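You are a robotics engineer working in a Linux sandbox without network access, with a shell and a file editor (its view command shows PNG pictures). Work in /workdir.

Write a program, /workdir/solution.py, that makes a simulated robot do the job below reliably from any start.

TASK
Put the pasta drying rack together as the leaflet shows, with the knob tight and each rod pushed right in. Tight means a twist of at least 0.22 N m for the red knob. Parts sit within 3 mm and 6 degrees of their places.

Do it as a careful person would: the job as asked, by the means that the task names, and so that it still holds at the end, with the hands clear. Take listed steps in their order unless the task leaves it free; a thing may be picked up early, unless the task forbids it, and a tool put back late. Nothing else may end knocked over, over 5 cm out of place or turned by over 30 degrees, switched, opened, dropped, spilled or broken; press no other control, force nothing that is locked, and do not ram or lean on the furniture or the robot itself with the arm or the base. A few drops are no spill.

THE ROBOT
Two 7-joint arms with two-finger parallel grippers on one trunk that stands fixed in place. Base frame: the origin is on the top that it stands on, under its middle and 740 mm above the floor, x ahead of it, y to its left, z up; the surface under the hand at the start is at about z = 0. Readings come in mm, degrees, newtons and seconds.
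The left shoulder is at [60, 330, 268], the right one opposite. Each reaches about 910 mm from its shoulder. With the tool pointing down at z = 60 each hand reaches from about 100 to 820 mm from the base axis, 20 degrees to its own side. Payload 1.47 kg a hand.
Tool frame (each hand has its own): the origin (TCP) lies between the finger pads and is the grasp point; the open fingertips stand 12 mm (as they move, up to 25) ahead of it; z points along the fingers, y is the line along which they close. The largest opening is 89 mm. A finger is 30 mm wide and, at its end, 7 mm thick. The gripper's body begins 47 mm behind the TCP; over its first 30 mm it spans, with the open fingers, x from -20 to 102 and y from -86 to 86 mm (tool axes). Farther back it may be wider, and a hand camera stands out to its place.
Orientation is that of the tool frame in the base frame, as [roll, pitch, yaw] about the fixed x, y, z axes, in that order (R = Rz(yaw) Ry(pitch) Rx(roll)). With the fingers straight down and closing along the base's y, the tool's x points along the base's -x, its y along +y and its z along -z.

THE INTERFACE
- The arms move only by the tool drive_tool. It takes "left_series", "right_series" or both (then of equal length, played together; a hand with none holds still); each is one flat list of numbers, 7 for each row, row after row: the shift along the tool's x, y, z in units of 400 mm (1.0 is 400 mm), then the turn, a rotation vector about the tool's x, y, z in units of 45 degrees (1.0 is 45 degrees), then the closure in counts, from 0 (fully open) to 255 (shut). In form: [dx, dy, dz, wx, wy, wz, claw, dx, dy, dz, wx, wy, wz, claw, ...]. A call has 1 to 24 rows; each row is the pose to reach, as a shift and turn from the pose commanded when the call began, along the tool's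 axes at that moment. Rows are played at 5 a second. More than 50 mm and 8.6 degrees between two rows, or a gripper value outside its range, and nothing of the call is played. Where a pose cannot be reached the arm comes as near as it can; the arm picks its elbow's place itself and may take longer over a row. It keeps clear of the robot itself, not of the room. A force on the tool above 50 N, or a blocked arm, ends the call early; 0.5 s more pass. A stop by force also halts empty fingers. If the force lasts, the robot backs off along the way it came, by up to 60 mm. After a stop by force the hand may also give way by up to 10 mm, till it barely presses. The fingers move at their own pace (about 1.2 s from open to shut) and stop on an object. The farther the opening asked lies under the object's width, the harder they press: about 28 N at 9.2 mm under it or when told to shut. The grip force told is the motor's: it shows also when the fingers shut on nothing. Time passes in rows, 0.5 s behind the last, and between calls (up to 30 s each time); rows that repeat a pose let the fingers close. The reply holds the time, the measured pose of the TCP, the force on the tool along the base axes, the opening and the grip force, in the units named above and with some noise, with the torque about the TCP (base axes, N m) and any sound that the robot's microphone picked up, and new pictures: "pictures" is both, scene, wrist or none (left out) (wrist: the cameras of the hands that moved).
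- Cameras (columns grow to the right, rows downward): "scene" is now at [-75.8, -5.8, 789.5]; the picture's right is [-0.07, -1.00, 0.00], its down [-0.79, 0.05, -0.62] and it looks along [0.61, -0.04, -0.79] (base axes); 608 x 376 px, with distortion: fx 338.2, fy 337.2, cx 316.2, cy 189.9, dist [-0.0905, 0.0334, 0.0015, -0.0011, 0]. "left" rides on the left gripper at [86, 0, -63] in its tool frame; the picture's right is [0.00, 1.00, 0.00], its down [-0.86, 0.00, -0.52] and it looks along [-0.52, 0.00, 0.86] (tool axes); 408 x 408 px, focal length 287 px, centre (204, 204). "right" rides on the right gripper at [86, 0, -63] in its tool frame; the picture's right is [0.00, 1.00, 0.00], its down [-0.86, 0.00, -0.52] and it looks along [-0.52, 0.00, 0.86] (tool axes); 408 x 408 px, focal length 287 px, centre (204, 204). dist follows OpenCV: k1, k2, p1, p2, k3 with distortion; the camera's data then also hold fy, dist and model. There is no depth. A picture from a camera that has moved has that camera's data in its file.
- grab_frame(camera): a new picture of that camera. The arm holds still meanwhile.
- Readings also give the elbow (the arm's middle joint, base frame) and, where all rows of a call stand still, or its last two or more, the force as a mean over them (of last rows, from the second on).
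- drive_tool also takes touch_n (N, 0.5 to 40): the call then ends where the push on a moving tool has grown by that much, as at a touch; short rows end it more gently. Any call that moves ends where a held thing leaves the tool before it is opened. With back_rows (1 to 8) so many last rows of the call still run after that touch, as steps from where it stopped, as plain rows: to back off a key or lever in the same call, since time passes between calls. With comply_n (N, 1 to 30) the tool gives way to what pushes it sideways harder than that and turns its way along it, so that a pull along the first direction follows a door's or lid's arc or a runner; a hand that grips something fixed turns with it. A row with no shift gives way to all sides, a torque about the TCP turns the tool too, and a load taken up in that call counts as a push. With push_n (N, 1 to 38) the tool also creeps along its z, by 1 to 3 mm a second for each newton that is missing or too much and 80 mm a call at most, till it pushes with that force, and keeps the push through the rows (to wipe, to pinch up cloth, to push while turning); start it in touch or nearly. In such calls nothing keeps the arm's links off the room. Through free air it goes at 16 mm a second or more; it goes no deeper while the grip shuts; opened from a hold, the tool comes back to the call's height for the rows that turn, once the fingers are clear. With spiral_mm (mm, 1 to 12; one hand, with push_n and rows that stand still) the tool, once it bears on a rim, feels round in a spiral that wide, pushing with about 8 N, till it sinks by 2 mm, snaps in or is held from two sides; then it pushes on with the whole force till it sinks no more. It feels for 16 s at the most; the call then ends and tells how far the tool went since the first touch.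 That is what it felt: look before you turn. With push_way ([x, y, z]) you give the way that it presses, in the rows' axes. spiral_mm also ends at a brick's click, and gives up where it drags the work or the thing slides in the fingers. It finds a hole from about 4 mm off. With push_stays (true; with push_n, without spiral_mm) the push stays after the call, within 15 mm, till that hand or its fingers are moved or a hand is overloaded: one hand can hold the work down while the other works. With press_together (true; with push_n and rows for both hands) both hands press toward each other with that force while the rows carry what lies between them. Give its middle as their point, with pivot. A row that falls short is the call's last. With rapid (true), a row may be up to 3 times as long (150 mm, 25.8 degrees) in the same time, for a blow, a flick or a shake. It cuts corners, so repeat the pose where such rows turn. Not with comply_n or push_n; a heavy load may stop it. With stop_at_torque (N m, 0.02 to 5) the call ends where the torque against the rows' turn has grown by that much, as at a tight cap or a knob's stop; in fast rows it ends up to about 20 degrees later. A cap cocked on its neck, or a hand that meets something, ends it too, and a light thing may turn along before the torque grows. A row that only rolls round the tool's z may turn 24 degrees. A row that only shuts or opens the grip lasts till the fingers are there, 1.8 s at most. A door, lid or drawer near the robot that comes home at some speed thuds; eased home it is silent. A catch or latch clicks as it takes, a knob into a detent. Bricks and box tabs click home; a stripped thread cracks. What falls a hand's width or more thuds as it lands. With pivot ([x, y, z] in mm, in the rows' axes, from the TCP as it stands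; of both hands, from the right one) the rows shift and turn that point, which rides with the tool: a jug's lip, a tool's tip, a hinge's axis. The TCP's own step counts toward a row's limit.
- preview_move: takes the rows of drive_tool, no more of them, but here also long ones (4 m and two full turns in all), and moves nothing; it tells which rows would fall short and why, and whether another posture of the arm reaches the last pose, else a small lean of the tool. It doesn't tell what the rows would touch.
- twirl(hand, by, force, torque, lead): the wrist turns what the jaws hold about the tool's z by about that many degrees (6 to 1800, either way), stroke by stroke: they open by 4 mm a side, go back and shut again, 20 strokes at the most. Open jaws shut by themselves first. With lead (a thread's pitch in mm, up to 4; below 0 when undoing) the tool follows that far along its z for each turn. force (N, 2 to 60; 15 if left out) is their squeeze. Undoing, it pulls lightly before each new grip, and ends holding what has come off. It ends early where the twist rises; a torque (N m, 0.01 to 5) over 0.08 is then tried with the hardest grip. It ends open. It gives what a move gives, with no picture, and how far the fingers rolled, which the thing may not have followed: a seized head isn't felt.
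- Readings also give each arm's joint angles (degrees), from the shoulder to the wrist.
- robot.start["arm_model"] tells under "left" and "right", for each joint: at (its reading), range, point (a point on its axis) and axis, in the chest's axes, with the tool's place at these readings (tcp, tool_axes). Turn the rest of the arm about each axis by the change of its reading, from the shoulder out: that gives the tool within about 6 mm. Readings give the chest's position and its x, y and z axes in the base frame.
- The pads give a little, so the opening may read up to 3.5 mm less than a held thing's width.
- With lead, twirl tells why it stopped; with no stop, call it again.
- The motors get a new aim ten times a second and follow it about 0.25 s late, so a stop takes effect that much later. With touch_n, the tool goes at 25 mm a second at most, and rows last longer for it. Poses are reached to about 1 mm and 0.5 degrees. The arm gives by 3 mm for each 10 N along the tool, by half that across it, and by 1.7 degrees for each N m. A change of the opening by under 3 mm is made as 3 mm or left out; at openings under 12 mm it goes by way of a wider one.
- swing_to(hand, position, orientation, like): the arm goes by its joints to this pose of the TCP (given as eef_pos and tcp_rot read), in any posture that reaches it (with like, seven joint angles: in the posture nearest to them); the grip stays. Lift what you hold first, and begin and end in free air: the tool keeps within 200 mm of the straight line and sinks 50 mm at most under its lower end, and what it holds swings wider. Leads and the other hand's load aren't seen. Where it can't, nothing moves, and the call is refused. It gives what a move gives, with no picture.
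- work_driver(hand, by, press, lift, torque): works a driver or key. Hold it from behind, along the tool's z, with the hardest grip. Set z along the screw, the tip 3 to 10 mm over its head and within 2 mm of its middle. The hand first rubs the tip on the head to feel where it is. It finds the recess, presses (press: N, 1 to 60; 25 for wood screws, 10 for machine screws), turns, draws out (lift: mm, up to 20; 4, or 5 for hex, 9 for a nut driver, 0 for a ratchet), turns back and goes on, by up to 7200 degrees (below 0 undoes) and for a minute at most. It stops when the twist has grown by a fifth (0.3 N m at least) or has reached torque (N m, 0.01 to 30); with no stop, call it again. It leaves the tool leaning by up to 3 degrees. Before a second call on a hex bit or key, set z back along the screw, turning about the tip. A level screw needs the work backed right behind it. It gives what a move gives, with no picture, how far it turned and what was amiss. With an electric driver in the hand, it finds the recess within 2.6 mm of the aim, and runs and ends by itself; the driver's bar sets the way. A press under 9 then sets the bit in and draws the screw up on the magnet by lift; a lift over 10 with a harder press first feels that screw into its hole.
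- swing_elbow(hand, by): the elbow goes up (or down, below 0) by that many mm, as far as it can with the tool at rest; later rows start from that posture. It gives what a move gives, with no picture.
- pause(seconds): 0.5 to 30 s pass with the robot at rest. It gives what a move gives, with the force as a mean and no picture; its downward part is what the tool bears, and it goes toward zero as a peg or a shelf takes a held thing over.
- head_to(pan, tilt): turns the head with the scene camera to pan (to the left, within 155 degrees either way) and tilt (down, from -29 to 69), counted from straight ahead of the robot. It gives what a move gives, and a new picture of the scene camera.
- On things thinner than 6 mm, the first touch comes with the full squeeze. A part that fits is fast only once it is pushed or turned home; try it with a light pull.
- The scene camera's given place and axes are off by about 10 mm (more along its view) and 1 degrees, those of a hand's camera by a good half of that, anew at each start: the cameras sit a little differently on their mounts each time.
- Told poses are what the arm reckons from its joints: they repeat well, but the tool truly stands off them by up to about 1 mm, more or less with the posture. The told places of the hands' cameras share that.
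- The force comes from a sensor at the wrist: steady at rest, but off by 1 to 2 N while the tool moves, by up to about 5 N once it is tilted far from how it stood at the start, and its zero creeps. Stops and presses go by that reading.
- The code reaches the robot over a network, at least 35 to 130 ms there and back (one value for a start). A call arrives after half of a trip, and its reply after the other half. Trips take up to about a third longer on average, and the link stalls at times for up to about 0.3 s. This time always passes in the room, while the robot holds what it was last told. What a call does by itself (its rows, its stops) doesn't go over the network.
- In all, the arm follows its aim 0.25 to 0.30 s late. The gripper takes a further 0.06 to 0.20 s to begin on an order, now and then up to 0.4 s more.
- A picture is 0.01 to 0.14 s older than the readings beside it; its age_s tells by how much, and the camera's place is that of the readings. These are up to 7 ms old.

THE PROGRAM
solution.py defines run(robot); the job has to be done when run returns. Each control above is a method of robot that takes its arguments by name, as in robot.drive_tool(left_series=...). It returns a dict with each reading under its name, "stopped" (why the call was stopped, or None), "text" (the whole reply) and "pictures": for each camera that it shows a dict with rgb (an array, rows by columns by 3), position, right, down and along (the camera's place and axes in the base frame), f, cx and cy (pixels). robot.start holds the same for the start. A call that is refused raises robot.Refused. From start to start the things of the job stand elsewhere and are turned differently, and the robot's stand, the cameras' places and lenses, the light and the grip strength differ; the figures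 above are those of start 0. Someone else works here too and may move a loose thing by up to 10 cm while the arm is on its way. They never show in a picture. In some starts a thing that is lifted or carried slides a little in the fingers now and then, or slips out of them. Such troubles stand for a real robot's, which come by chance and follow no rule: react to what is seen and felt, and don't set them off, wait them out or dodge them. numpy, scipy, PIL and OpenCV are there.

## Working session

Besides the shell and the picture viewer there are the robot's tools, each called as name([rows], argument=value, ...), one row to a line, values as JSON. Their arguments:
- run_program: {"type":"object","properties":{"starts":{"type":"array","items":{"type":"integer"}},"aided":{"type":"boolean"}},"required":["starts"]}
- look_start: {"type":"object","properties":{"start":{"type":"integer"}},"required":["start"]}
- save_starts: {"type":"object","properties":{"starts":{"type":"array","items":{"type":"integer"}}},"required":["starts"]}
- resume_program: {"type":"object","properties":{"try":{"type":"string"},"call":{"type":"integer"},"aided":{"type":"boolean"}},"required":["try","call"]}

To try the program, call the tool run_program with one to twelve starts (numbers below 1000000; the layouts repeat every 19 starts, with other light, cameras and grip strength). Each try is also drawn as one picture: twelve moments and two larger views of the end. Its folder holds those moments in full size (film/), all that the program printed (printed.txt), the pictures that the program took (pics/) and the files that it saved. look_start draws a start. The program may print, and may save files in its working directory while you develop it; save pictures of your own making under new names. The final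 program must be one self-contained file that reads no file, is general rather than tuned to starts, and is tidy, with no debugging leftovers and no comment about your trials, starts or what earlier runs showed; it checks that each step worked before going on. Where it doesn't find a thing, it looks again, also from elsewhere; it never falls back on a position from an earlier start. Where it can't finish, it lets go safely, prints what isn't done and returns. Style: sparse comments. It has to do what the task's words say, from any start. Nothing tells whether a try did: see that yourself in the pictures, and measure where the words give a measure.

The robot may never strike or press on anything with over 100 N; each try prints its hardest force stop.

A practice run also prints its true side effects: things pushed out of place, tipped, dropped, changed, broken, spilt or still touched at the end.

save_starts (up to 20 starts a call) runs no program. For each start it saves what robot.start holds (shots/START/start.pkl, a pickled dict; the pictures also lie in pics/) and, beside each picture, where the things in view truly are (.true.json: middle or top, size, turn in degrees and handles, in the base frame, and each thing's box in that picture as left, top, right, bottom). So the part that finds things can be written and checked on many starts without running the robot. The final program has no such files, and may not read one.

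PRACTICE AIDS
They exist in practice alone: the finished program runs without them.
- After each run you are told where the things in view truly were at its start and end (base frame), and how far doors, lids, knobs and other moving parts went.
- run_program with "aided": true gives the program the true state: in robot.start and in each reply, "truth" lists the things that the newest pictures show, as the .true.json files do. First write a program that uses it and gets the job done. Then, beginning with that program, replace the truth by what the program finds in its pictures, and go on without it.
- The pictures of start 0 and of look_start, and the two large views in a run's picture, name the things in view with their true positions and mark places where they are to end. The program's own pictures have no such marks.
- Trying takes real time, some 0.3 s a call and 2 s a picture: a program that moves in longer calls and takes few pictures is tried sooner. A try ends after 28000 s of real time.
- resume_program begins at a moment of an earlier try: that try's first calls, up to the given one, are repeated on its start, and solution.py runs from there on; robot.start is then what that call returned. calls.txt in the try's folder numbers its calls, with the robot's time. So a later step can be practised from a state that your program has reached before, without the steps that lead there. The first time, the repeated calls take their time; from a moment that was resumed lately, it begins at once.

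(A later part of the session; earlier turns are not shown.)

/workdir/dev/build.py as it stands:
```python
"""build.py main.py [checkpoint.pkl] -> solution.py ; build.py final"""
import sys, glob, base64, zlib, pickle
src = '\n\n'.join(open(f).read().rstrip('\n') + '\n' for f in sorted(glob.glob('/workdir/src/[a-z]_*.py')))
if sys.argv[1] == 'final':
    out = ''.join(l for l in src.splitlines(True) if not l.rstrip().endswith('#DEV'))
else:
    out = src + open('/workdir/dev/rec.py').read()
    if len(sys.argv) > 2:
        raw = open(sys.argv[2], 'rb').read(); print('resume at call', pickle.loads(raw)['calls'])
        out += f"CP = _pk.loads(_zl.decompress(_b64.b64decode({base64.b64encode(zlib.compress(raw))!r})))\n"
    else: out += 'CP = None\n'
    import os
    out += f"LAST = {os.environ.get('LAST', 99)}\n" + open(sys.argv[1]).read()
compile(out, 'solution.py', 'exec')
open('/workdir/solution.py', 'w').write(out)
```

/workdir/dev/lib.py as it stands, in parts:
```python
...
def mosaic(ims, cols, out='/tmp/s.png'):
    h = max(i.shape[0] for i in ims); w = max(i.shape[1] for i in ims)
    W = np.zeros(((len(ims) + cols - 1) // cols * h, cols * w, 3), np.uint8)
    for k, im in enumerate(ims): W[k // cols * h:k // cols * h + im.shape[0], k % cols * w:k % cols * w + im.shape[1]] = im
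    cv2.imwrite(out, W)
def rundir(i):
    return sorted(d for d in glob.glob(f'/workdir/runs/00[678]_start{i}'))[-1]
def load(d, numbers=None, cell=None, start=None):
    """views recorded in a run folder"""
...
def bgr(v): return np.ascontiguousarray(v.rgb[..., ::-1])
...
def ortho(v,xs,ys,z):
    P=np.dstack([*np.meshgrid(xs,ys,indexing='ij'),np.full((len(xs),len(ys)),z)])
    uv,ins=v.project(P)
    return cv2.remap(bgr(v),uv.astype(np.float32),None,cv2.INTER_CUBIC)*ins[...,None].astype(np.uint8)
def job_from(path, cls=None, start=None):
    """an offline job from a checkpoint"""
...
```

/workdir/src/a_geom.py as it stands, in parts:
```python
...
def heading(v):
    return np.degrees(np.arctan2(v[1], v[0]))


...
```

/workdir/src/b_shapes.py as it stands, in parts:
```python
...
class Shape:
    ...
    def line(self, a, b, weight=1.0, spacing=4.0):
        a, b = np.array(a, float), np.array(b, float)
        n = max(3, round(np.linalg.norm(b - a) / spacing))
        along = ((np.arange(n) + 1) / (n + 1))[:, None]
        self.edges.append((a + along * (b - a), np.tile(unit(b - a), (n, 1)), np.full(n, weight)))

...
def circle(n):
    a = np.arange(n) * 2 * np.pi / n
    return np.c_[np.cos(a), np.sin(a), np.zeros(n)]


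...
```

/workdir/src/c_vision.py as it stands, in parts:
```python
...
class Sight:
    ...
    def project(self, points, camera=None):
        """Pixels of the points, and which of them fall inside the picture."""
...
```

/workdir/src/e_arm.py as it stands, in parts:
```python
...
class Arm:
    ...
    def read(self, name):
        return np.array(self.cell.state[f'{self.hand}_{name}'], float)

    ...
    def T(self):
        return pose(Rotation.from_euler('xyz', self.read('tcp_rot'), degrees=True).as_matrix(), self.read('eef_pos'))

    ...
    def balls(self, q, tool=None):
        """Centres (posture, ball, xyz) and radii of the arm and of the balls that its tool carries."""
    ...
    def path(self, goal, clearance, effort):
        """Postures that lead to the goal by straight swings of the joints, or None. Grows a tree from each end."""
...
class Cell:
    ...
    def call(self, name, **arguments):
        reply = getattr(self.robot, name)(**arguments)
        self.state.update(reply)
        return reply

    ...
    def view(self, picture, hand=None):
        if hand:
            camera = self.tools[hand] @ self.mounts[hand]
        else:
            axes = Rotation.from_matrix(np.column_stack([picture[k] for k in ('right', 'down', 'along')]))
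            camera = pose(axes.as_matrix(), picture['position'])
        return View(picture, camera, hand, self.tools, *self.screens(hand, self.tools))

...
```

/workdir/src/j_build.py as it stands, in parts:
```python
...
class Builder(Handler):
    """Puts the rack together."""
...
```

```bash
cd /workdir; cut -c1-190 runs/027_start2/notes.txt | grep -v "^\[[0-9]* v[0-9]*\]    " | head -120
```

```text
[0 v0] == 0 finding the parts t=0 real=0
[1 v1] leaflet 0.71 [293.93 -27.43  -0.12]
[25 v11] calibration [np.float64(0.77), np.float64(0.83), np.float64(0.74), np.float64(0.65), np.float64(0.81), np.float64(0.68)]
[29 v13] slots [np.float64(0.32), np.float64(0.78), np.float64(0.79), np.float64(0.78), np.float64(0.76), np.float64(0.78), np.float64(0.76), np.float64(0.78), np.float64(0.73), np.float64(0
[29 v13] arched foot 0.85
[29 v13] post 0.81
[29 v13] pale hub 0.78
[29 v13] dark hub 0.84
[29 v13] collar 0.87
[29 v13] washer 0.87
[29 v13] knob 0.77
[29 v13] == 1 the notched foot t=49 real=65
[29 v13] site [476.88  35.69] 45.0 28.17289881057411
[32 v14] take notched foot: left cost 2.8 w44 tilt 0 seen 0.83 [ 0.39 -0.05 -0.27 -0.18  0.29  0.04]
[37 v15]  width 44.0 in hand 0.67 [ 0.47  0.36 -0.22  0.08  0.9  -0.32] force [ 0.2 -0.1 -1.9]
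[41 v16]  put down [-0.1  -0.87 -0.42 -0.49 -0.16 -0.27]
[44 v17]  foot 0.78 [476.94  34.75  -0.1 ]
[44 v17] == 2 the arched foot t=96 real=106
[48 v18] take arched foot: right cost 3.8 w44 tilt 0 seen 0.85 [ 0.01  0.88 -0.1   0.24  0.18 -0.05]
[53 v19]  width 44.0 in hand 0.76 [ 0.47 -0.56 -0.39  0.61  0.05 -0.14] force [ 0.1 -0.1 -1.5]
[58 v19]  watch (250, 240, 70, 0) blur 0.27
[70 v23]  down True [ 0.02 -0.59  0.44 -0.39 -0.19  0.11] [-0.3  0.   0. ]
[74 v25]  off [-0.11  0.28  0.06  0.14 -0.24 -0.03]
[74 v25] == 3 the post t=146 real=161
[77 v26] take post: right cost 2.2 w15.2 tilt 25 seen 0.72 [ 0.21 -0.15  0.23 -0.04  0.05 -0.03]
[82 v27]  width 16.0 in hand 0.67 [ 1.28  0.24 -0.15 -0.15  0.36 -0.02] force [-0.5  0.  -0.9]
[84 v27] REFUSED swing_to it found no way there; nothing moved
[90 v27]  watch (180, 260, 30, 180) blur 0.38
[102 v33]  down False [ 0.2   0.12  0.34  0.16 -0.11  0.13] [-0.5 -1.2  3.3]
[106 v35]  off [-0.09  0.13 -0.22  0.05  0.1  -0.23]
[106 v35] == 4 the pale hub t=191 real=217
[110 v36] take pale hub: right cost 3.6 w34 tilt 0 seen 0.83 [-0.21  1.17  0.2   0.34  0.27 -1.53]
[115 v37]  width 33.6 in hand 0.65 [ 0.48 -0.39 -0.28  0.15  0.02 -0.07] force [-0.1 -0.2 -0.3]
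[120 v37]  watch (250, 280, 70, 0) blur 0.27
[132 v41]  down False [-0.75  0.49 10.73 -0.13  0.1   0.29] [ 0.3  0.  -0.1]
[136 v43]  off [-0.05 -0.21  0.47 -0.26  0.27  0.32]
[136 v43] == 5 the collar t=239 real=278
[141 v44] take collar: right cost 4.0 w34 tilt 1 seen 0.82 [-0.09  1.25 -0.15  0.29  0.04 -0.05]
[146 v45]  width 33.6 in hand 0.71 [-1.47  0.2   0.89 -0.08 -0.72  0.55] force [ 0.  -0.2 -0.1]
[152 v45]  watch (180, 320, 50, 180) blur 0.16
[165 v49]  down False [ 0.12  0.11  0.26  0.28 -0.23  0.41] [ 0.  -0.3  0.4]
[169 v51]  off [-0.15 -0.14 -0.33  0.25 -0.08 -1.35]
[169 v51] == 6 the dark hub t=292 real=352
[174 v52] take dark hub: right cost 2.9 w34 tilt 0 seen 0.83 [-0.29  0.94  0.02  0.23  0.09 -0.1 ]
[179 v53]  width 34.0 in hand 0.73 [ 0.43  0.02 -0.22 -0.1  -0.01 -0.56] force [-0.2 -0.1 -0.3]
[183 v53]  watch (180, 300, 50, 180) blur 0.18
[191 v57]  down False [0.48 0.3  0.46 0.02 0.15 0.03] [-0.7 -0.5  3.6]
[195 v59]  off [ 0.11 -0.16  0.19  0.11 -0.08 -0.61]
[195 v59] == 7 the washer t=329 real=409
[198 v60] take washer: right cost 3.9 w34 tilt 0 seen 0.86 [-0.51  0.74  0.22  0.36  0.17 -0.  ]
[203 v61]  width 32.4 in hand 0.81 [-0.82 -0.03 -0.09  0.19 -0.4   0.01] force [-0.2 -0.3  0.3]
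[207 v61]  watch (180, 300, 50, 180) blur 0.18
[217 v65]  down False [ 0.33  0.37  2.7   0.   -0.1  -0.25] [ 0.2 -0.1  1.2]
[221 v67]  off [-0.19  0.17  0.18 -0.32  0.18  0.01]
[221 v67] == 8 the knob t=364 real=462
[225 v68] take knob: right cost 3.0 w34 tilt 1 seen 0.68 [-0.76 -0.14  0.26 -0.26  0.34  0.03]
[230 v69]  width 33.6 in hand 0.69 [ 0.16  0.38 -0.54 -0.4  -1.06 -0.05] force [-0.1 -0.3  0.2]
[236 v69]  watch (180, 300, 85, 0) blur 0.19
[248 v73]  down True [ 0.15  0.29  7.03  0.55 -0.04  0.12] [ 0.  -0.4  0.9]
[252 v75]  off [ 0.24  0.37  7.11  0.03 -1.39  1.46]
[252 v75] == 9 tightening the knob t=408 real=512
[258 v75]  team 3.0 [-0.  0. -1.] aide [-0.42 -0.9  -0.09] 65
[262 v77]  hold None 71.6 [-1.3  1.1 -2.5]
[267 v79]  twirl None 900.0 7 2.1 48.8 [-0.1 -0.3  0.4] [ 0.04 -0.02  0.  ]
[268 v79]  twirl None 900.0 7 6.4 48.8 [-0.1 -0.2  0.5] [ 0.03 -0.01  0.  ]
[269 v79]  twirl the twist at the wrist rose to the torque asked for 396.0 5 8.1 49.2 [0.1 0.1 0.8] [0.01 0.03 0.  ]
[273 v81]  knob [ 0.14  0.07  0.19 -0.18  0.04 -1.03]
[275 v81] == 10 rod 1 t=613 real=886
[279 v82] take rod 1: left cost 1.2 w10 tilt 0 seen 0.81 [-0.16 -0.71  0.07  0.21  0.04  0.08]
[284 v83]  width 9.6 in hand 0.71 [-0.26  0.07 -0.42 -0.02 -0.81 -0.06] force [-0.2  0.2 -0.2]
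[288 v83]  team -1.8 [ 0.35 -0.35 -0.87] aide [-0.49  0.51 -0.71] -46
[297 v85]  hold None 33.2 [ 0.5 -0.3  0.5]
[308 v91]  in True [0.27 0.78 0.15] 0.27952138886614175 -0.3526903920283193
[312 v93]  sits [ 3.07 -0.78  0.54  0.11  2.   -0.  ]
[314 v93] == 11 rod 2 t=671 real=992
[318 v94] take rod 2: left cost 3.0 w10 tilt 0 seen 0.84 [-0.37 -0.21  0.    0.45  0.05 -0.2 ]
[323 v95]  width 9.6 in hand 0.72 [-0.41 -0.05 -1.21  0.04 -1.33 -0.04] force [-0.2  0.1 -0.2]
[328 v95]  team -0.4 [ 0.34 -0.37 -0.86] aide [-0.5   0.5  -0.71] -46
[332 v97]  hold None 33.6 [ 0.5 -0.1  0.7]
[339 v101]   dab [ 1.38  1.67 -0.19] [-0.7  1.  -0.4]
[342 v101]   dab [2.18 0.37 0.31] [-0.6  0.7 -0.7]
[346 v101]   dab [0.68 2.17 0.71] [-0.8  0.7 -0.6]
[349 v101]   dab [ 0.67  0.69 -2.1 ] [-0.6  0.9 -0.1]
[356 v101]   dab [2.64 1.63 0.58] [-0.4  0.6 -1.7]
[362 v101]  in True [-0.77 -1.83 -1.51] 0.35506074235817847 -0.850838589516061
[366 v103]  sits [ 3.27  1.09  1.12 -1.02  2.06  0.02]
[368 v103] == 12 rod 3 t=752 real=1187
[373 v104] take rod 3: left cost 1.4 w10 tilt 0 seen 0.84 [-0.67 -0.4   0.04  0.47  0.07 -0.15]
[378 v105]  width 9.6 in hand 0.69 [ 0.09  0.04  0.35 -0.01  0.94  0.03] force [-0.3  0.3 -0.1]
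[382 v105]  team -2.2 [-0.35 -0.36 -0.87] aide [ 0.21  0.68 -0.71] -107
[386 v107]  hold None 33.6 [ 0.4 -0.6  0.7]
[395 v111]  in True [ 1.01  0.45 -0.49] 0.7857466412937792 -0.7133737909759301
[399 v113]  sits [ 2.29 -0.21  2.35  0.46  0.09 -0.01]
[401 v113] == 13 rod 4 t=801 real=1277
[404 v114] take rod 4: left cost 3.6 w10 tilt 0 seen 0.86 [-0.51  0.26  0.07 -0.18 -0.03 -0.19]
[409 v115]  width 9.6 in hand 0.72 [ 0.38  0.07  0.23 -0.02  0.65 -0.03] force [-0.4  0.3 -0.6]
[413 v115]  team 1.5 [-0.36 -0.34 -0.87] aide [ 0.2   0.68 -0.71] -106
[419 v117]  hold None 33.6 [ 0.5 -0.5  0.6]
[433 v123]  in True [-0.06 -0.12 -0.17] -1.3427342650371394 0.14274444910702958
[437 v125]  sits [ 2.2  -0.27  2.25  0.64  1.96 -0.01]
[439 v125] == 14 rod 5 t=852 real=1384
[443 v126] take rod 5: left cost 1.4 w10 tilt 0 seen 0.88 [-0.72 -0.02  0.09  0.36  0.04 -0.27]
[448 v127]  width 9.6 in hand 0.69 [-0.01  0.2   0.07 -0.14  0.24  0.01] force [-0.2  0.3 -0.5]
[452 v127]  team -2.3 [-0.01  0.   -1.  ] aide [-0.49  0.5  -0.71] -45
[456 v129]  hold None 33.2 [ 0.3 -0.3  0.4]
[463 v133]   dab [ 0.33 -3.73 -0.01] [-0.9 -0.2 -0.8]
[467 v133]  in True [ 0.11  0.29 -0.03] 1.5136473480749335 -0.7102677285687139
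[471 v135]  sits [ 3.09  0.33  0.05 -0.16  2.12  0.  ]
[473 v135] == 15 rod 6 t=906 real=1498
[478 v136] take rod 6: left cost 4.8 w10 tilt 0 seen 0.90 [-1.33 -0.19  0.05  0.17  0.03 -0.33]
[483 v137]  width 9.6 in hand 0.67 [ 0.14  0.23  0.5  -0.17  1.43  0.06] force [-0.3  0.3 -0.3]
[490 v137]  team 1.1 [ 0.87  0.01 -0.49] aide [-0.49  0.52 -0.7 ] -46
[494 v139]  hold None 33.2 [ 0.2 -0.3  0.5]
[506 v145]   dab [-0.72  5.21 -0.79] [-0.9  2.3 -2.2]
[509 v145]   dab [0.32 2.95 0.23] [-0.7  0.7 -1.8]
[512 v145]   dab [-2.09  1.71  1.59] [-1.1  0.5 -0.9]
[515 v145]   dab [ 1.1   3.16 -0.77] [-0.7  0.5 -1. ]
[518 v145]   dab [0.7  3.1  2.43] [-0.3  0.4 -0.9]
[523 v145]   dab [2.67 4.29 0.31] [-0.8  0.7 -0.9]
[530 v145]   dab [-0.13  4.32 -3.19] [-0.9  0.2 -0.9]
```

View /workdir/runs/027_start2/film.png

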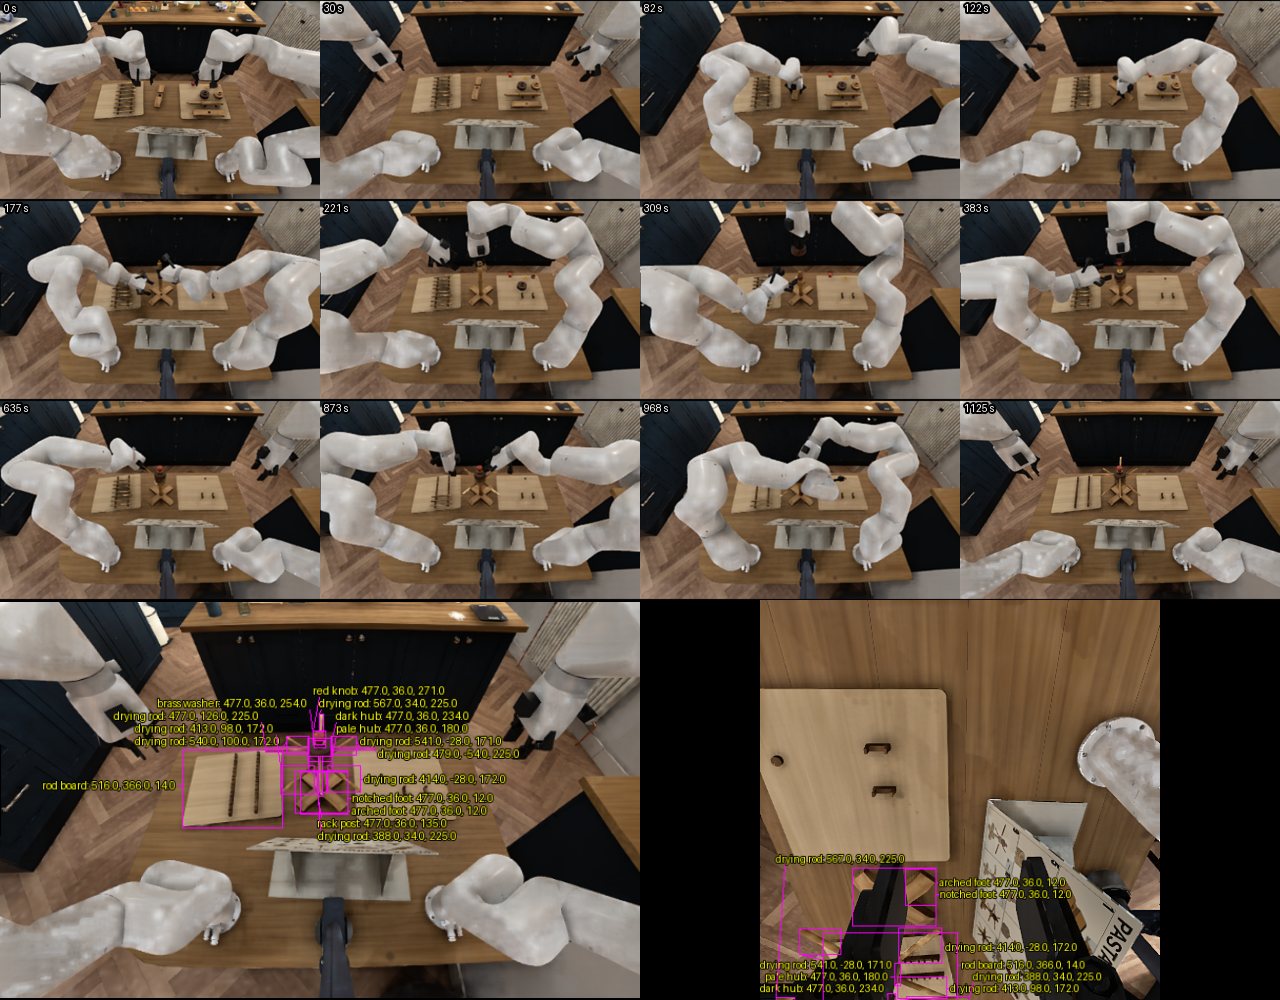

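```bash
cd /workdir && cut -c1-170 runs/027_start2/notes.txt | grep -v "^\[[0-9]* v[0-9]*\]    " | tail -22; echo; cut -c1-170 runs/027_start11/notes.txt | grep -v "^\[[0-9]* v[0-9]*\]    " | grep -A16 "== 9"; grep -n "^25[0-9] " runs/027_start11/log.txt | cut -c1-330; tail -22 runs/027_start11/log.txt; grep -h "LOST\|dab\|REFUSED" runs/027_start11/notes.txt
```

```text
[509 v145]   dab [0.32 2.95 0.23] [-0.7  0.7 -1.8]
[512 v145]   dab [-2.09  1.71  1.59] [-1.1  0.5 -0.9]
[515 v145]   dab [ 1.1   3.16 -0.77] [-0.7  0.5 -1. ]
[518 v145]   dab [0.7  3.1  2.43] [-0.3  0.4 -0.9]
[523 v145]   dab [2.67 4.29 0.31] [-0.8  0.7 -0.9]
[530 v145]   dab [-0.13  4.32 -3.19] [-0.9  0.2 -0.9]
[537 v145]  in True [-1.87 -1.44 -4.34] -0.9613553632312684 -0.11685003121380537
[541 v147]  sits [ 2.13 -0.39  1.78 -1.38  1.26  0.02]
[543 v147] == 16 rod 7 t=1007 real=1752
[548 v148] take rod 7: left cost 1.8 w10 tilt 0 seen 0.87 [-2.05  0.03  0.02  0.37  0.04 -0.31]
[553 v149]  width 9.6 in hand 0.68 [ 0.15 -0.24  0.31  0.19  1.16  0.24] force [-0.3  0.1 -0.2]
[559 v149]  team -3.0 [ 0.02 -0.5  -0.86] aide [-0.1   0.41 -0.91] -76
[564 v151]  hold None 33.6 [ 0.3 -0.2  0.4]
[572 v155]  in True [ 0.08 -0.41 -0.  ] 1.8129436862624204 -0.8026285087340257
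[576 v157]  sits [ 3.02  0.99  1.29 -1.04  2.04  0.02]
[578 v157] == 17 rod 8 t=1060 real=1854
[582 v158] take rod 8: left cost 1.6 w10 tilt 0 seen 0.86 [-2.55  0.4  -0.02  0.2   0.02 -0.26]
[587 v159]  width 9.6 in hand 0.71 [ 0.38 -0.05  0.55  0.07  1.33  0.06] force [-0.6  0.3 -0.4]
[594 v159]  team -3.3 [-0.03 -0.5  -0.86] aide [ 0.11  0.4  -0.91] -105
[601 v161]  hold None 33.6 [ 0.5 -0.4  0.4]
[613 v165]  in True [-0.34  0.08 -0.13] -0.3984740827987348 -0.10085869534161192
[617 v167]  sits [ 3.12 -0.41  1.07  0.4   2.13 -0.01]

[251 v75] == 9 tightening the knob t=418 real=524
[254 v75] Traceback (most recent call last):
  File "solution.py", line 1914, in run
    job.attempt(step, arguments)
    ~~~~~~~~~~~^^^^^^^^^^^^^^^^^
  File "solution.py", line 1849, in attempt
    return step(*arguments)
  File "solution.py", line 1768, in tighten
    k = self.team_up(arm, options, SIDE_HOLDS, [g.cost for g in SIDE_HOLDS], [self.parts['pale hub']], range(0, 360, 30))
  File "solution.py", line 1655, in team_up
    arm.make_room(plans)
    ~~~~~~~~~~~~~^^^^^^^
  File "solution.py", line 1042, in make_room
    self.other.park()
    ~~~~~~~~~~~~~~~^^
  File "solution.py", line 1037, in park
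    self.go(poses, np.arange(len(poses)) // 8)
4038:250 grab_frame {'camera': 'right'} v73
4040:251 grab_frame {'camera': 'left'} v74
4042:252 drive_tool {} v75
4066:253 drive_tool {} v75
4088:254 swing_to {'hand': 'right', 'position': [329.9999999999998, -419.99999999999994, 397.9999999999993], 'orientation': [179.99999999999994, 0.0, -1.2722218725854067e-14], 'like': [16.28488498761385, -39.0561203560068, -20.85744981545892, 119.68293523997346, -13.061024606588205, 97.29886990027748, -1.8844878237609919]} v75
left_tcp_rot: [-179.5, 53.6, -179.7]
left_contact_force: [-0.1, -1.9, -1.6]
left_ft_torque: [0.2, -0.13, 0.3]
left_width: 56.0
left_finger_force: 0.0
left_joint angles: [36.8, -44.4, 4.1, 156.6, -55.1, 35.9, -102.1]
left_elbow: [-77.0, 427.0, 514.0]
right_eef_pos: [371.3, -392.0, 424.9]
right_tcp_rot: [177.4, -0.5, 5.8]
right_contact_force: [-0.4, 0.0, -0.5]
right_ft_torque: [-0.01, -0.06, 0.0]
right_width: 48.0
right_finger_force: 0.1
right_joint angles: [13.1, -30.0, -14.6, 111.2, -9.9, 97.0, -6.7]
right_elbow: [-37.5, -366.2, 547.0]
the right forearm leant on something, up to 79 N
chest position: [0.0, 0.0, 268.0]
chest axes: [[1.0, 0.0, 0.0], [0.0, 1.0, 0.0], [0.0, 0.0, 1.0]]
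head pan, tilt: [0.0, 56.9]
hardest press of base, trunk or arm so far: 77 N
stops so far: 1
stopped (right hand): the arm was blocked (forearm on something outside); the commanded pose is now the measured one
```

View /workdir/runs/027_start11/film.png

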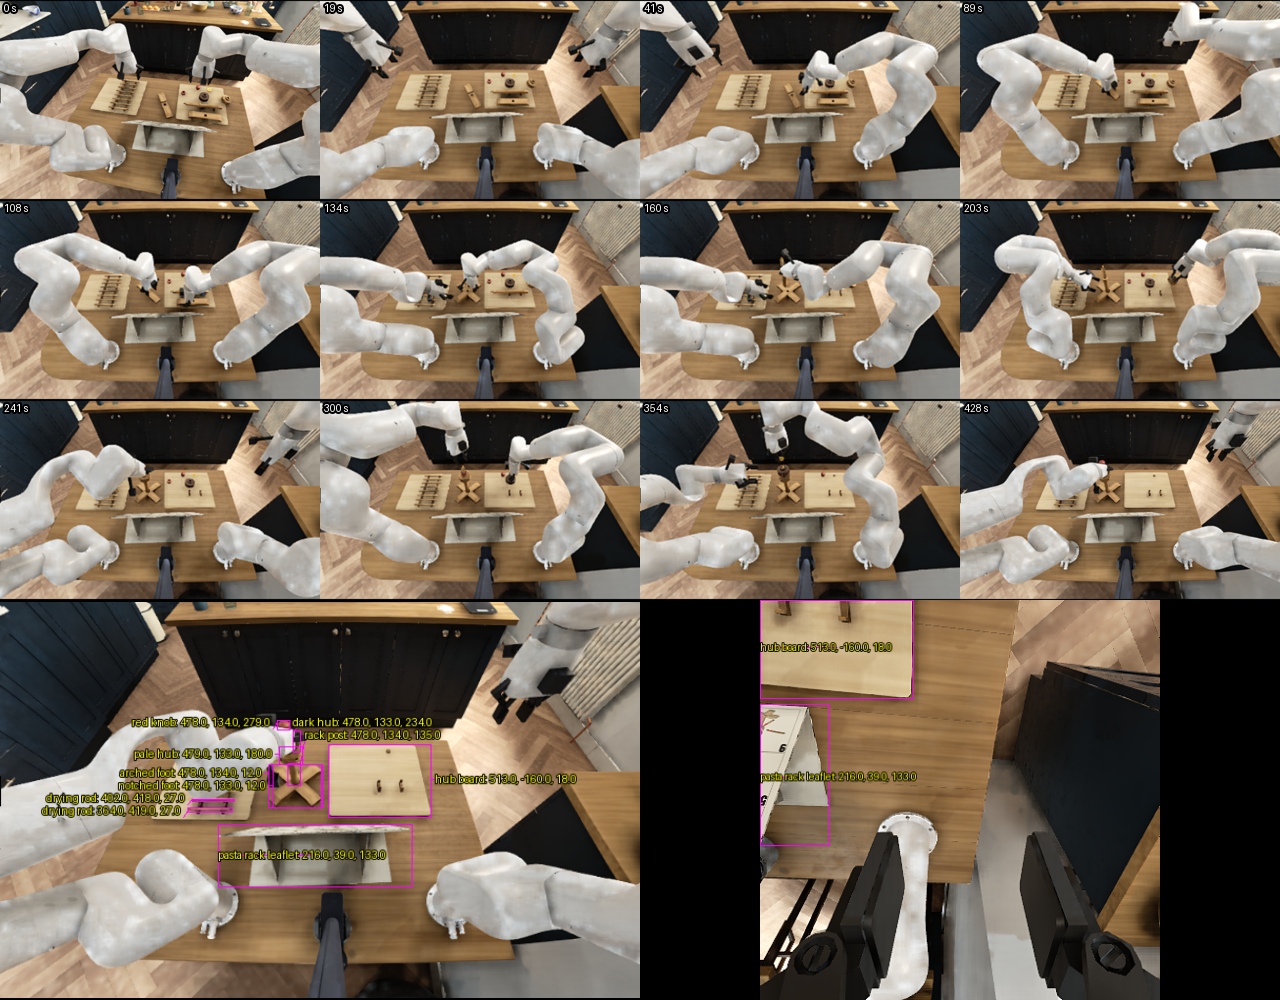

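```bash
cd /workdir && cat > dev/m1.py <<'E'
def run(robot):
    job = Builder(robot)
    for pan, tilt in ((-140, 10), (-90, 5), (-35, -10), (35, -10), (90, 5), (140, 10)):
        job.view(job.call('head_to', pan=pan, tilt=tilt)['pictures']['scene'])
E
python3 dev/build.py dev/m1.py; cat > /tmp/a.py <<'E'
import sys; sys.path.insert(0,'dev')
from lib import *
import re
for d in ('runs/027_start11','runs/027_start2'):
    t=open(d+'/log.txt').read()
    for h in ('left','right'):
        e=np.array([eval(x) for x in re.findall(h+r'_elbow: (\[.*\])',t)])
        print(d,h,e.min(0),e.max(0),e[e[:,0].argmin()])
        if h=='right': print(np.unique(e[e[:,0]<-10].round(),axis=0)[:12])
E
python3 /tmp/a.py; sed -n 4066,4087p runs/027_start11/log.txt | grep right
```

```text
runs/027_start11 left [-109.9  187.9  446. ] [251.  530.9 565.8] [-109.9  418.2  496.2]
runs/027_start11 right [ -63.9 -366.2  440. ] [268.  -86.9 565.8] [ -63.9 -307.1  538.1]
[[ -64. -307.  538.]
 [ -62. -299.  538.]
 [ -61. -299.  538.]
 [ -38. -366.  547.]]
runs/027_start2 left [-147.   212.8  374. ] [312.1 482.1 566. ] [-147.   427.8  459. ]
runs/027_start2 right [ -73.1 -542.   443. ] [ 288.9 -183.8  566. ] [ -73.1 -428.   516.1]
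[[ -73. -428.  516.]
 [ -70. -443.  511.]
 [ -70. -442.  511.]]
right_eef_pos: [475.6, 132.1, 388.1]
right_tcp_rot: [179.2, -2.2, 73.6]
right_contact_force: [-0.1, 0.1, -0.5]
right_ft_torque: [-0.01, -0.02, -0.01]
right_width: 48.0
right_finger_force: 0.0
right_joint angles: [46.3, 41.9, 5.0, 30.0, -3.3, 105.9, -24.5]
right_elbow: [218.8, -157.0, 450.9]
right joints allow a turn about the tool's z of: [200.0, -150.0]
```

run_program(starts=[11], aided=true)

```text
start 11: the program ran to its end; ended at 12 s after 6 calls; force stops 0; side effects: none; picture: runs/028_start11/film.png
truly, at the start (base frame, mm): notched foot middle [450.0, 103.0, 12.0], turned -153.0 degrees; arched foot middle [388.0, -180.0, 22.0], turned 90.0 degrees; rack post middle [464.0, -161.0, 35.0], turned -180.0 degrees; pale hub middle [552.0, -340.0, 28.0], turned 108.0 degrees; drying rod middle [630.0, 416.0, 27.0], turned -1.0 degrees; drying rod middle [592.0, 417.0, 27.0], turned -1.0 degrees; drying rod middle [554.0, 417.0, 27.0], turned -1.0 degrees; drying rod middle [516.0, 417.0, 27.0], turned -1.0 degrees; red collar middle [574.0, -21.0, 18.0], turned 1.0 degrees; dark hub middle [553.0, -175.0, 29.0], turned 90.0 degrees; drying rod middle [478.0, 418.0, 27.0], turned -1.0 degrees; drying rod middle [440.0, 418.0, 27.0], turned -1.0 degrees; drying rod middle [402.0, 418.0, 27.0], turned -1.0 degrees; drying rod middle [364.0, 419.0, 27.0], turned -1.0 degrees; brass washer middle [638.0, -220.0, 19.0], turned 90.0 degrees; red knob middle [638.0, -130.0, 26.0], turned 90.0 degrees
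truly, at the end (base frame, mm): notched foot middle [450.0, 103.0, 12.0], turned -153.0 degrees; arched foot middle [388.0, -180.0, 22.0], turned 90.0 degrees; rack post middle [464.0, -161.0, 35.0], turned -180.0 degrees; pale hub middle [552.0, -340.0, 28.0], turned 108.0 degrees; drying rod middle [630.0, 416.0, 27.0], turned -1.0 degrees; drying rod middle [592.0, 417.0, 27.0], turned -1.0 degrees; drying rod middle [554.0, 417.0, 27.0], turned -1.0 degrees; drying rod middle [516.0, 417.0, 27.0], turned -1.0 degrees; red collar middle [574.0, -21.0, 18.0], turned 1.0 degrees; dark hub middle [553.0, -175.0, 29.0], turned 90.0 degrees; drying rod middle [478.0, 418.0, 27.0], turned -1.0 degrees; drying rod middle [440.0, 418.0, 27.0], turned -1.0 degrees; drying rod middle [402.0, 418.0, 27.0], turned -1.0 degrees; drying rod middle [364.0, 419.0, 27.0], turned -1.0 degrees; brass washer middle [638.0, -220.0, 19.0], turned 90.0 degrees; red knob middle [638.0, -130.0, 26.0], turned 90.0 degrees
```

```bash
cd /workdir && python3 -c "
import sys; sys.path.insert(0,'dev')
from lib import *
c,vs=load('runs/028_start11')
mosaic([bgr(v) for v in vs],3)
for v in vs: print(v.camera[:3,3], v.camera[:3,2])
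"
```

```text
[-242.4  -69.6  863.2] [-0.75 -0.63 -0.17]
[-159.9 -106.9  872.6] [ 0.   -1.   -0.09]
[-78.8 -56.9 899.9] [ 0.81 -0.57  0.17]
[-78.8  56.8 899.9] [0.81 0.56 0.17]
[-160.1  106.9  872.6] [-0.    1.   -0.09]
[-242.5   69.4  863.4] [-0.75  0.63 -0.17]
```

View /tmp/s.png

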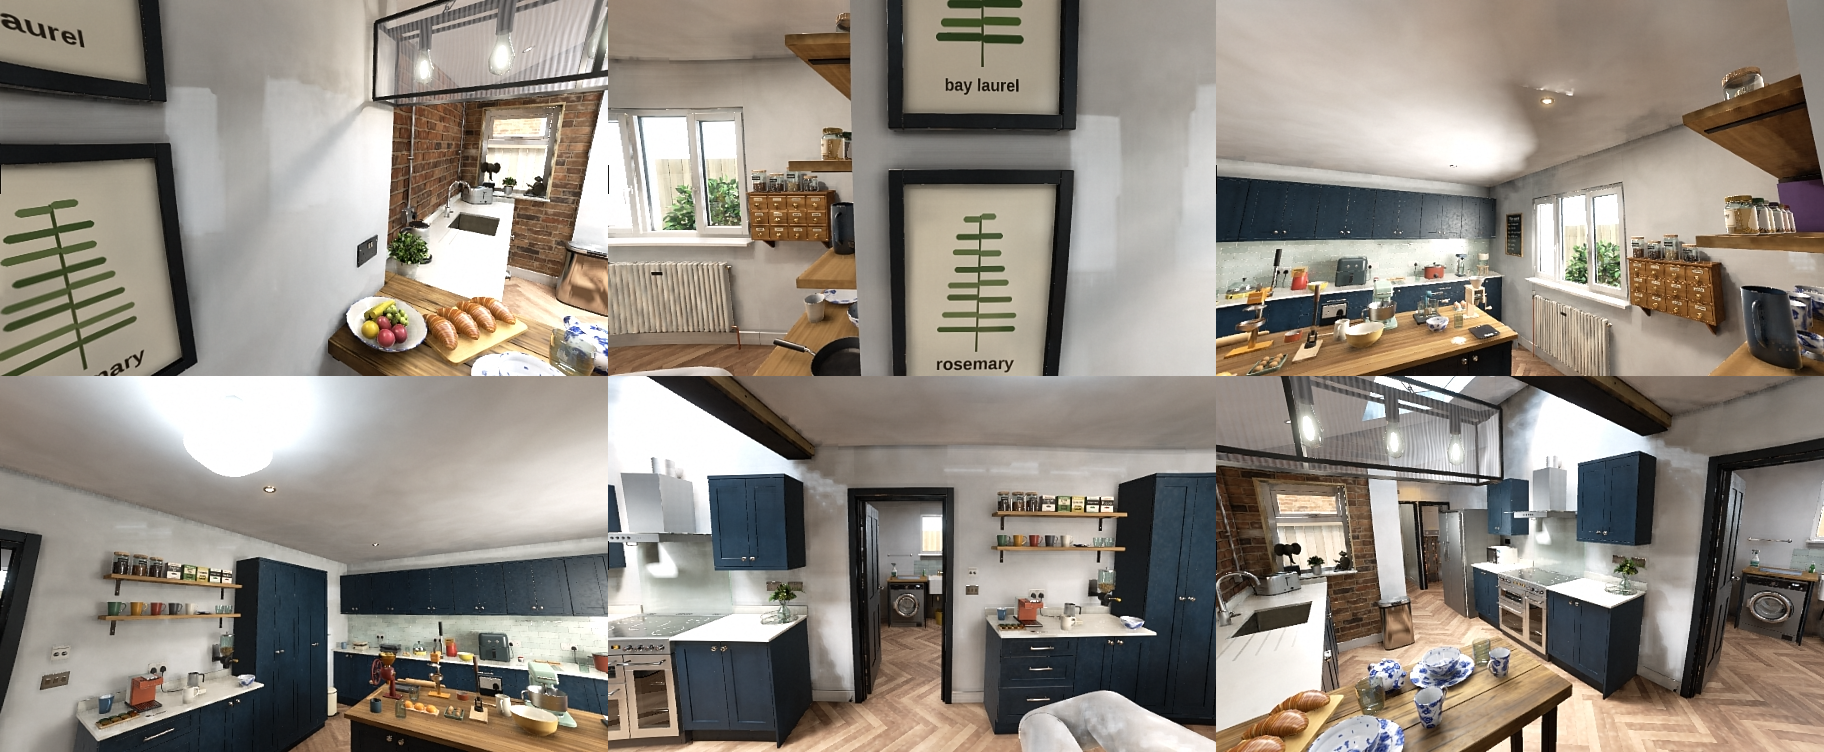

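```bash
cd /workdir && python3 -c "
import sys; sys.path.insert(0,'dev')
from lib import *
import glob
ims=[]
for i in range(19):
    c,vs=load(rundir(i),[0]); v=vs[0]
    im=ortho(v,np.arange(900,-500,-5),np.arange(1000,-1000,-5),0.0).copy()
    for x in range(-400,900,200): cv2.line(im,(0,(900-x)//5),(400,(900-x)//5),(0,255,0) if x==0 else (90,90,90),1)
    for y in range(-800,1000,200): cv2.line(im,((1000-y)//5,0),((1000-y)//5,280),(0,255,0) if y==0 else (90,90,90),1)
    cv2.putText(im,str(i),(5,20),0,0.7,(0,255,255),2); ims.append(im)
mosaic(ims,5)
"
```

```text
(no output)
```

View /tmp/s.png

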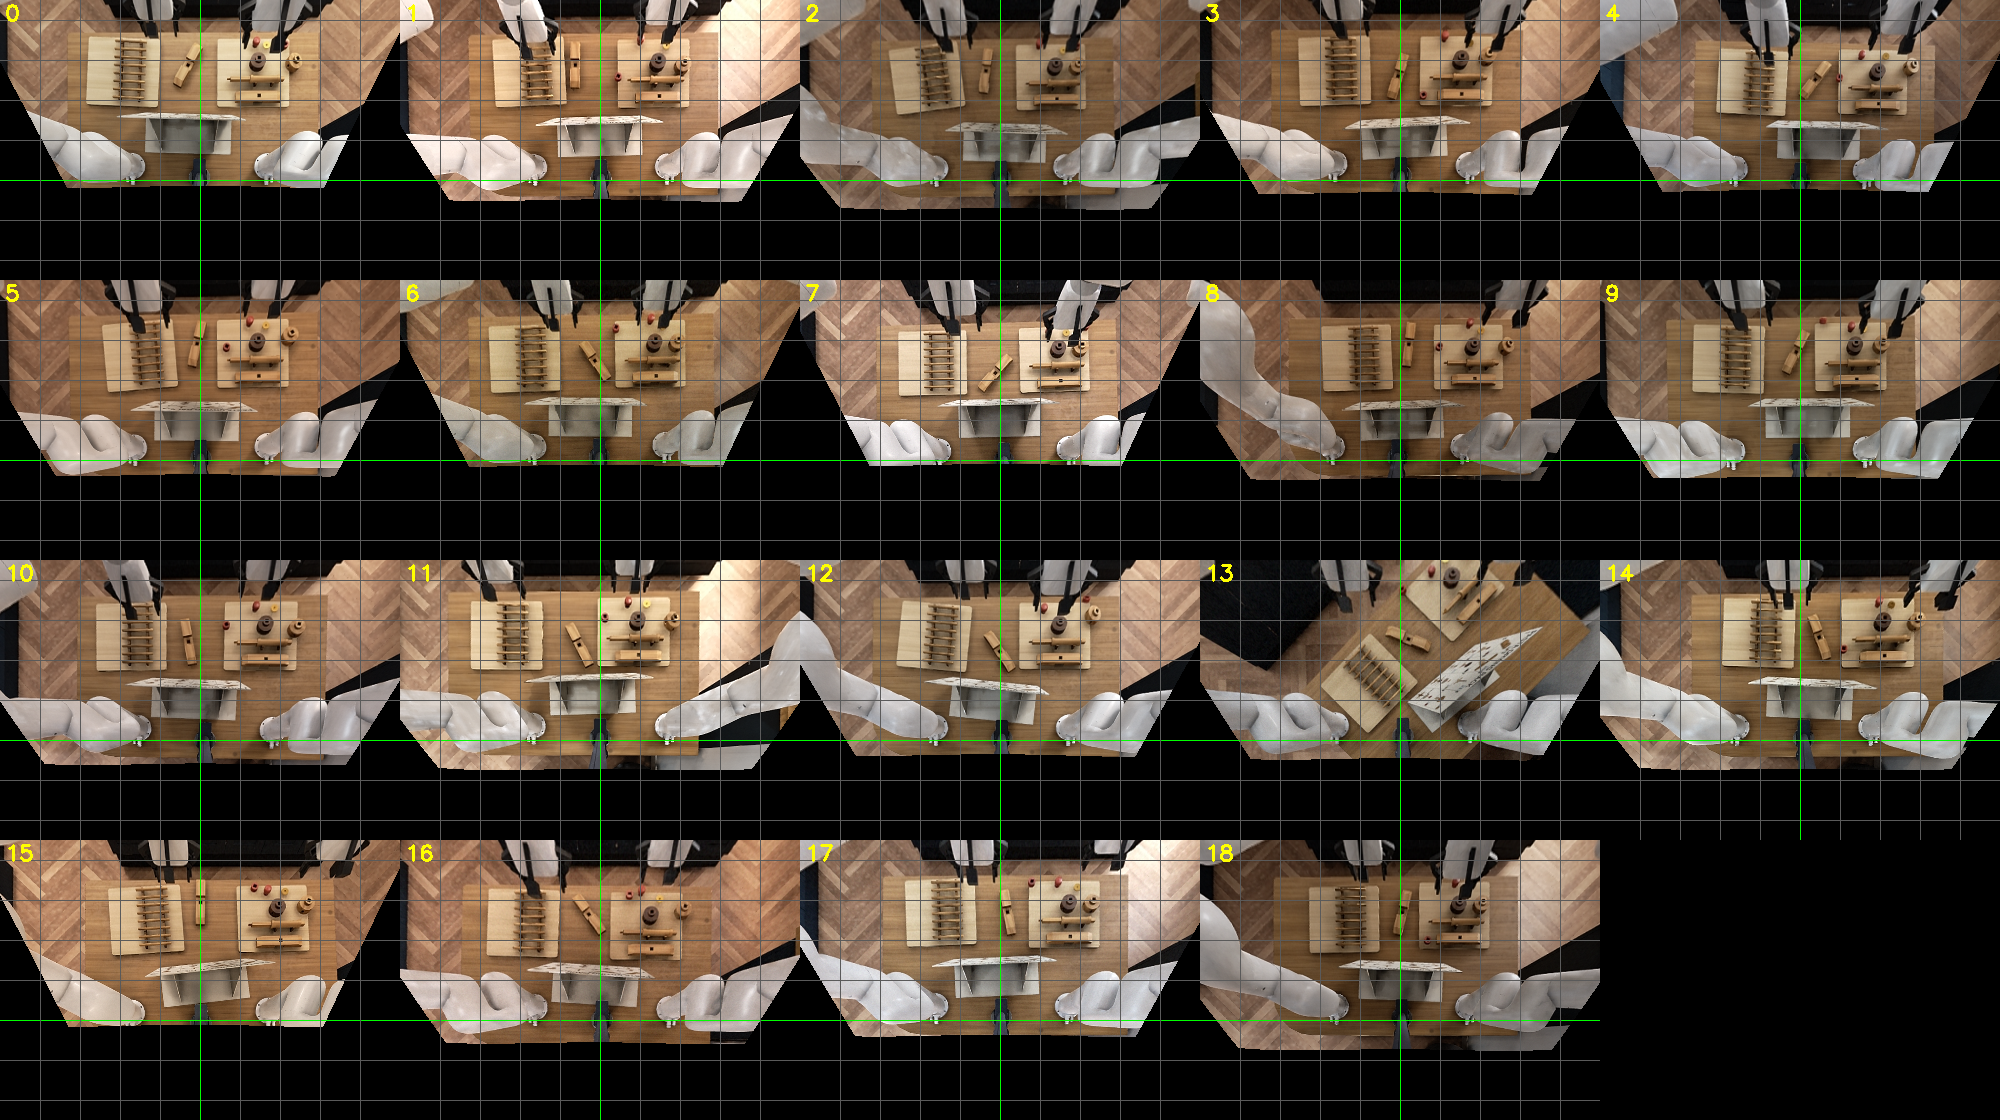

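```bash
cd /workdir && cat > dev/m1.py <<'E'
def run(robot):
    job = Builder(robot)
    for pan, tilt in ((-150, 50), (-115, 55), (-85, 55), (-55, 45), (-60, 10), (110, 50)):
        job.view(job.call('head_to', pan=pan, tilt=tilt)['pictures']['scene'])
E
python3 dev/build.py dev/m1.py; cat > /tmp/a.py <<'E'
import sys; sys.path.insert(0,'dev')
from lib import *
job=job_from('runs/027_start11/cp_crash.pkl'); a=job.arms['right']
c,r=a.balls(a.q); n=len(a.chain.balls); o=np.argsort(c[0,:n,0]-r[:n])[:4]; print(np.c_[c[0],r][o])
print([(t.T[:2,3],heading(t.T[:3,0])) for t in job.trays], job.leaflet.T[:2,3], job.ahead)
for q in ([16.3,-39,-20.9,119.7,-13,97,0],):
    c,r=a.balls(q); o=np.argsort(c[0,:n,0]-r[:n])[:4]; print(np.c_[c[0],r][o])
for i in (2,9,13):
    job=job_from(f'runs/009_start{i}/cp_survey.pkl'); print([(t.T[:2,3],heading(t.T[:3,0])) for t in job.trays], job.leaflet.T[:2,3], job.ahead)
E
python3 /tmp/a.py
```

```text
[[ -38.91 -356.9   474.44   52.  ]
 [ -38.36 -359.97  498.6    52.  ]
 [ -37.82 -363.03  522.75   52.  ]
 [ -37.4  -352.67  441.21   52.  ]]
[(array([498.29, 457.57]), np.float64(-0.5469327212490197)), (array([ 513.49, -160.58]), np.float64(0.015242732980702915))] [311.85  40.19] 1.9352079884016111
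[[ -75.54 -388.97  526.27   52.  ]
 [ -72.68 -383.55  502.7    52.  ]
 [ -75.54 -457.39  511.46   48.  ]
 [ -69.83 -378.13  479.13   52.  ]]
[(array([517.47, 366.43]), np.float64(6.720392557121757)), (array([ 512.6 , -260.81]), np.float64(0.005640584217496426))] [281.8  -27.56] -2.4088501211230757
[(array([513.33, 340.43]), np.float64(177.33493586093294)), (array([ 513.09, -260.56]), np.float64(-0.04543082009150665))] [315.06 -48.65] -0.6085129513176218
[(array([257.65, 163.97]), np.float64(44.80843246543636)), (array([ 688.11, -245.24]), np.float64(45.08919293179141))] [ 301.58 -186.71] 39.433542628826956
```

run_program(starts=[11], aided=true)

```text
start 11: the program ran to its end; ended at 12 s after 6 calls; force stops 0; side effects: none; picture: runs/029_start11/film.png
truly, at the start (base frame, mm): notched foot middle [450.0, 103.0, 12.0], turned -153.0 degrees; arched foot middle [388.0, -180.0, 22.0], turned 90.0 degrees; rack post middle [464.0, -161.0, 35.0], turned -180.0 degrees; pale hub middle [552.0, -340.0, 28.0], turned 108.0 degrees; drying rod middle [630.0, 416.0, 27.0], turned -1.0 degrees; drying rod middle [592.0, 417.0, 27.0], turned -1.0 degrees; drying rod middle [554.0, 417.0, 27.0], turned -1.0 degrees; drying rod middle [516.0, 417.0, 27.0], turned -1.0 degrees; red collar middle [574.0, -21.0, 18.0], turned 1.0 degrees; dark hub middle [553.0, -175.0, 29.0], turned 90.0 degrees; drying rod middle [478.0, 418.0, 27.0], turned -1.0 degrees; drying rod middle [440.0, 418.0, 27.0], turned -1.0 degrees; drying rod middle [402.0, 418.0, 27.0], turned -1.0 degrees; drying rod middle [364.0, 419.0, 27.0], turned -1.0 degrees; brass washer middle [638.0, -220.0, 19.0], turned 90.0 degrees; red knob middle [638.0, -130.0, 26.0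], turned 90.0 degrees
truly, at the end (base frame, mm): notched foot middle [450.0, 103.0, 12.0], turned -153.0 degrees; arched foot middle [388.0, -180.0, 22.0], turned 90.0 degrees; rack post middle [464.0, -161.0, 35.0], turned -180.0 degrees; pale hub middle [552.0, -340.0, 28.0], turned 108.0 degrees; drying rod middle [630.0, 416.0, 27.0], turned -1.0 degrees; drying rod middle [592.0, 417.0, 27.0], turned -1.0 degrees; drying rod middle [554.0, 417.0, 27.0], turned -1.0 degrees; drying rod middle [516.0, 417.0, 27.0], turned -1.0 degrees; red collar middle [574.0, -21.0, 18.0], turned 1.0 degrees; dark hub middle [553.0, -175.0, 29.0], turned 90.0 degrees; drying rod middle [478.0, 418.0, 27.0], turned -1.0 degrees; drying rod middle [440.0, 418.0, 27.0], turned -1.0 degrees; drying rod middle [402.0, 418.0, 27.0], turned -1.0 degrees; drying rod middle [364.0, 419.0, 27.0], turned -1.0 degrees; brass washer middle [638.0, -220.0, 19.0], turned 90.0 degrees; red knob middle [638.0, -130.0, 26.0], turned 90.0 degrees
```

```bash
cd /workdir && cat > /tmp/a.py <<'E'
import sys; sys.path.insert(0,'dev')
from lib import *
c,vs=load('runs/029_start11')
ims=[]
for v in vs:
    im=cv2.resize(bgr(v),None,fx=1.1,fy=1.1)
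    for x in range(-800,801,200):
        for y in range(-1600,801,200):
            uv,ok=v.project(np.array([x,y,-740.]))
            if ok: cv2.circle(im,tuple((uv*1.1).astype(int)),2,(0,255,0),-1); cv2.putText(im,f'{x//100},{y//100}',tuple((uv*1.1).astype(int)),0,0.33,(0,255,255),1)
    P=np.array([(-90,-400,z) for z in range(-740,1200,40)],float); uv,ok=v.project(P)
    for p in uv[ok]: cv2.circle(im,tuple((p*1.1).astype(int)),2,(0,0,255),-1)
    ims.append(im)
mosaic(ims,3)
E
python3 /tmp/a.py
```

```text
(no output)
```

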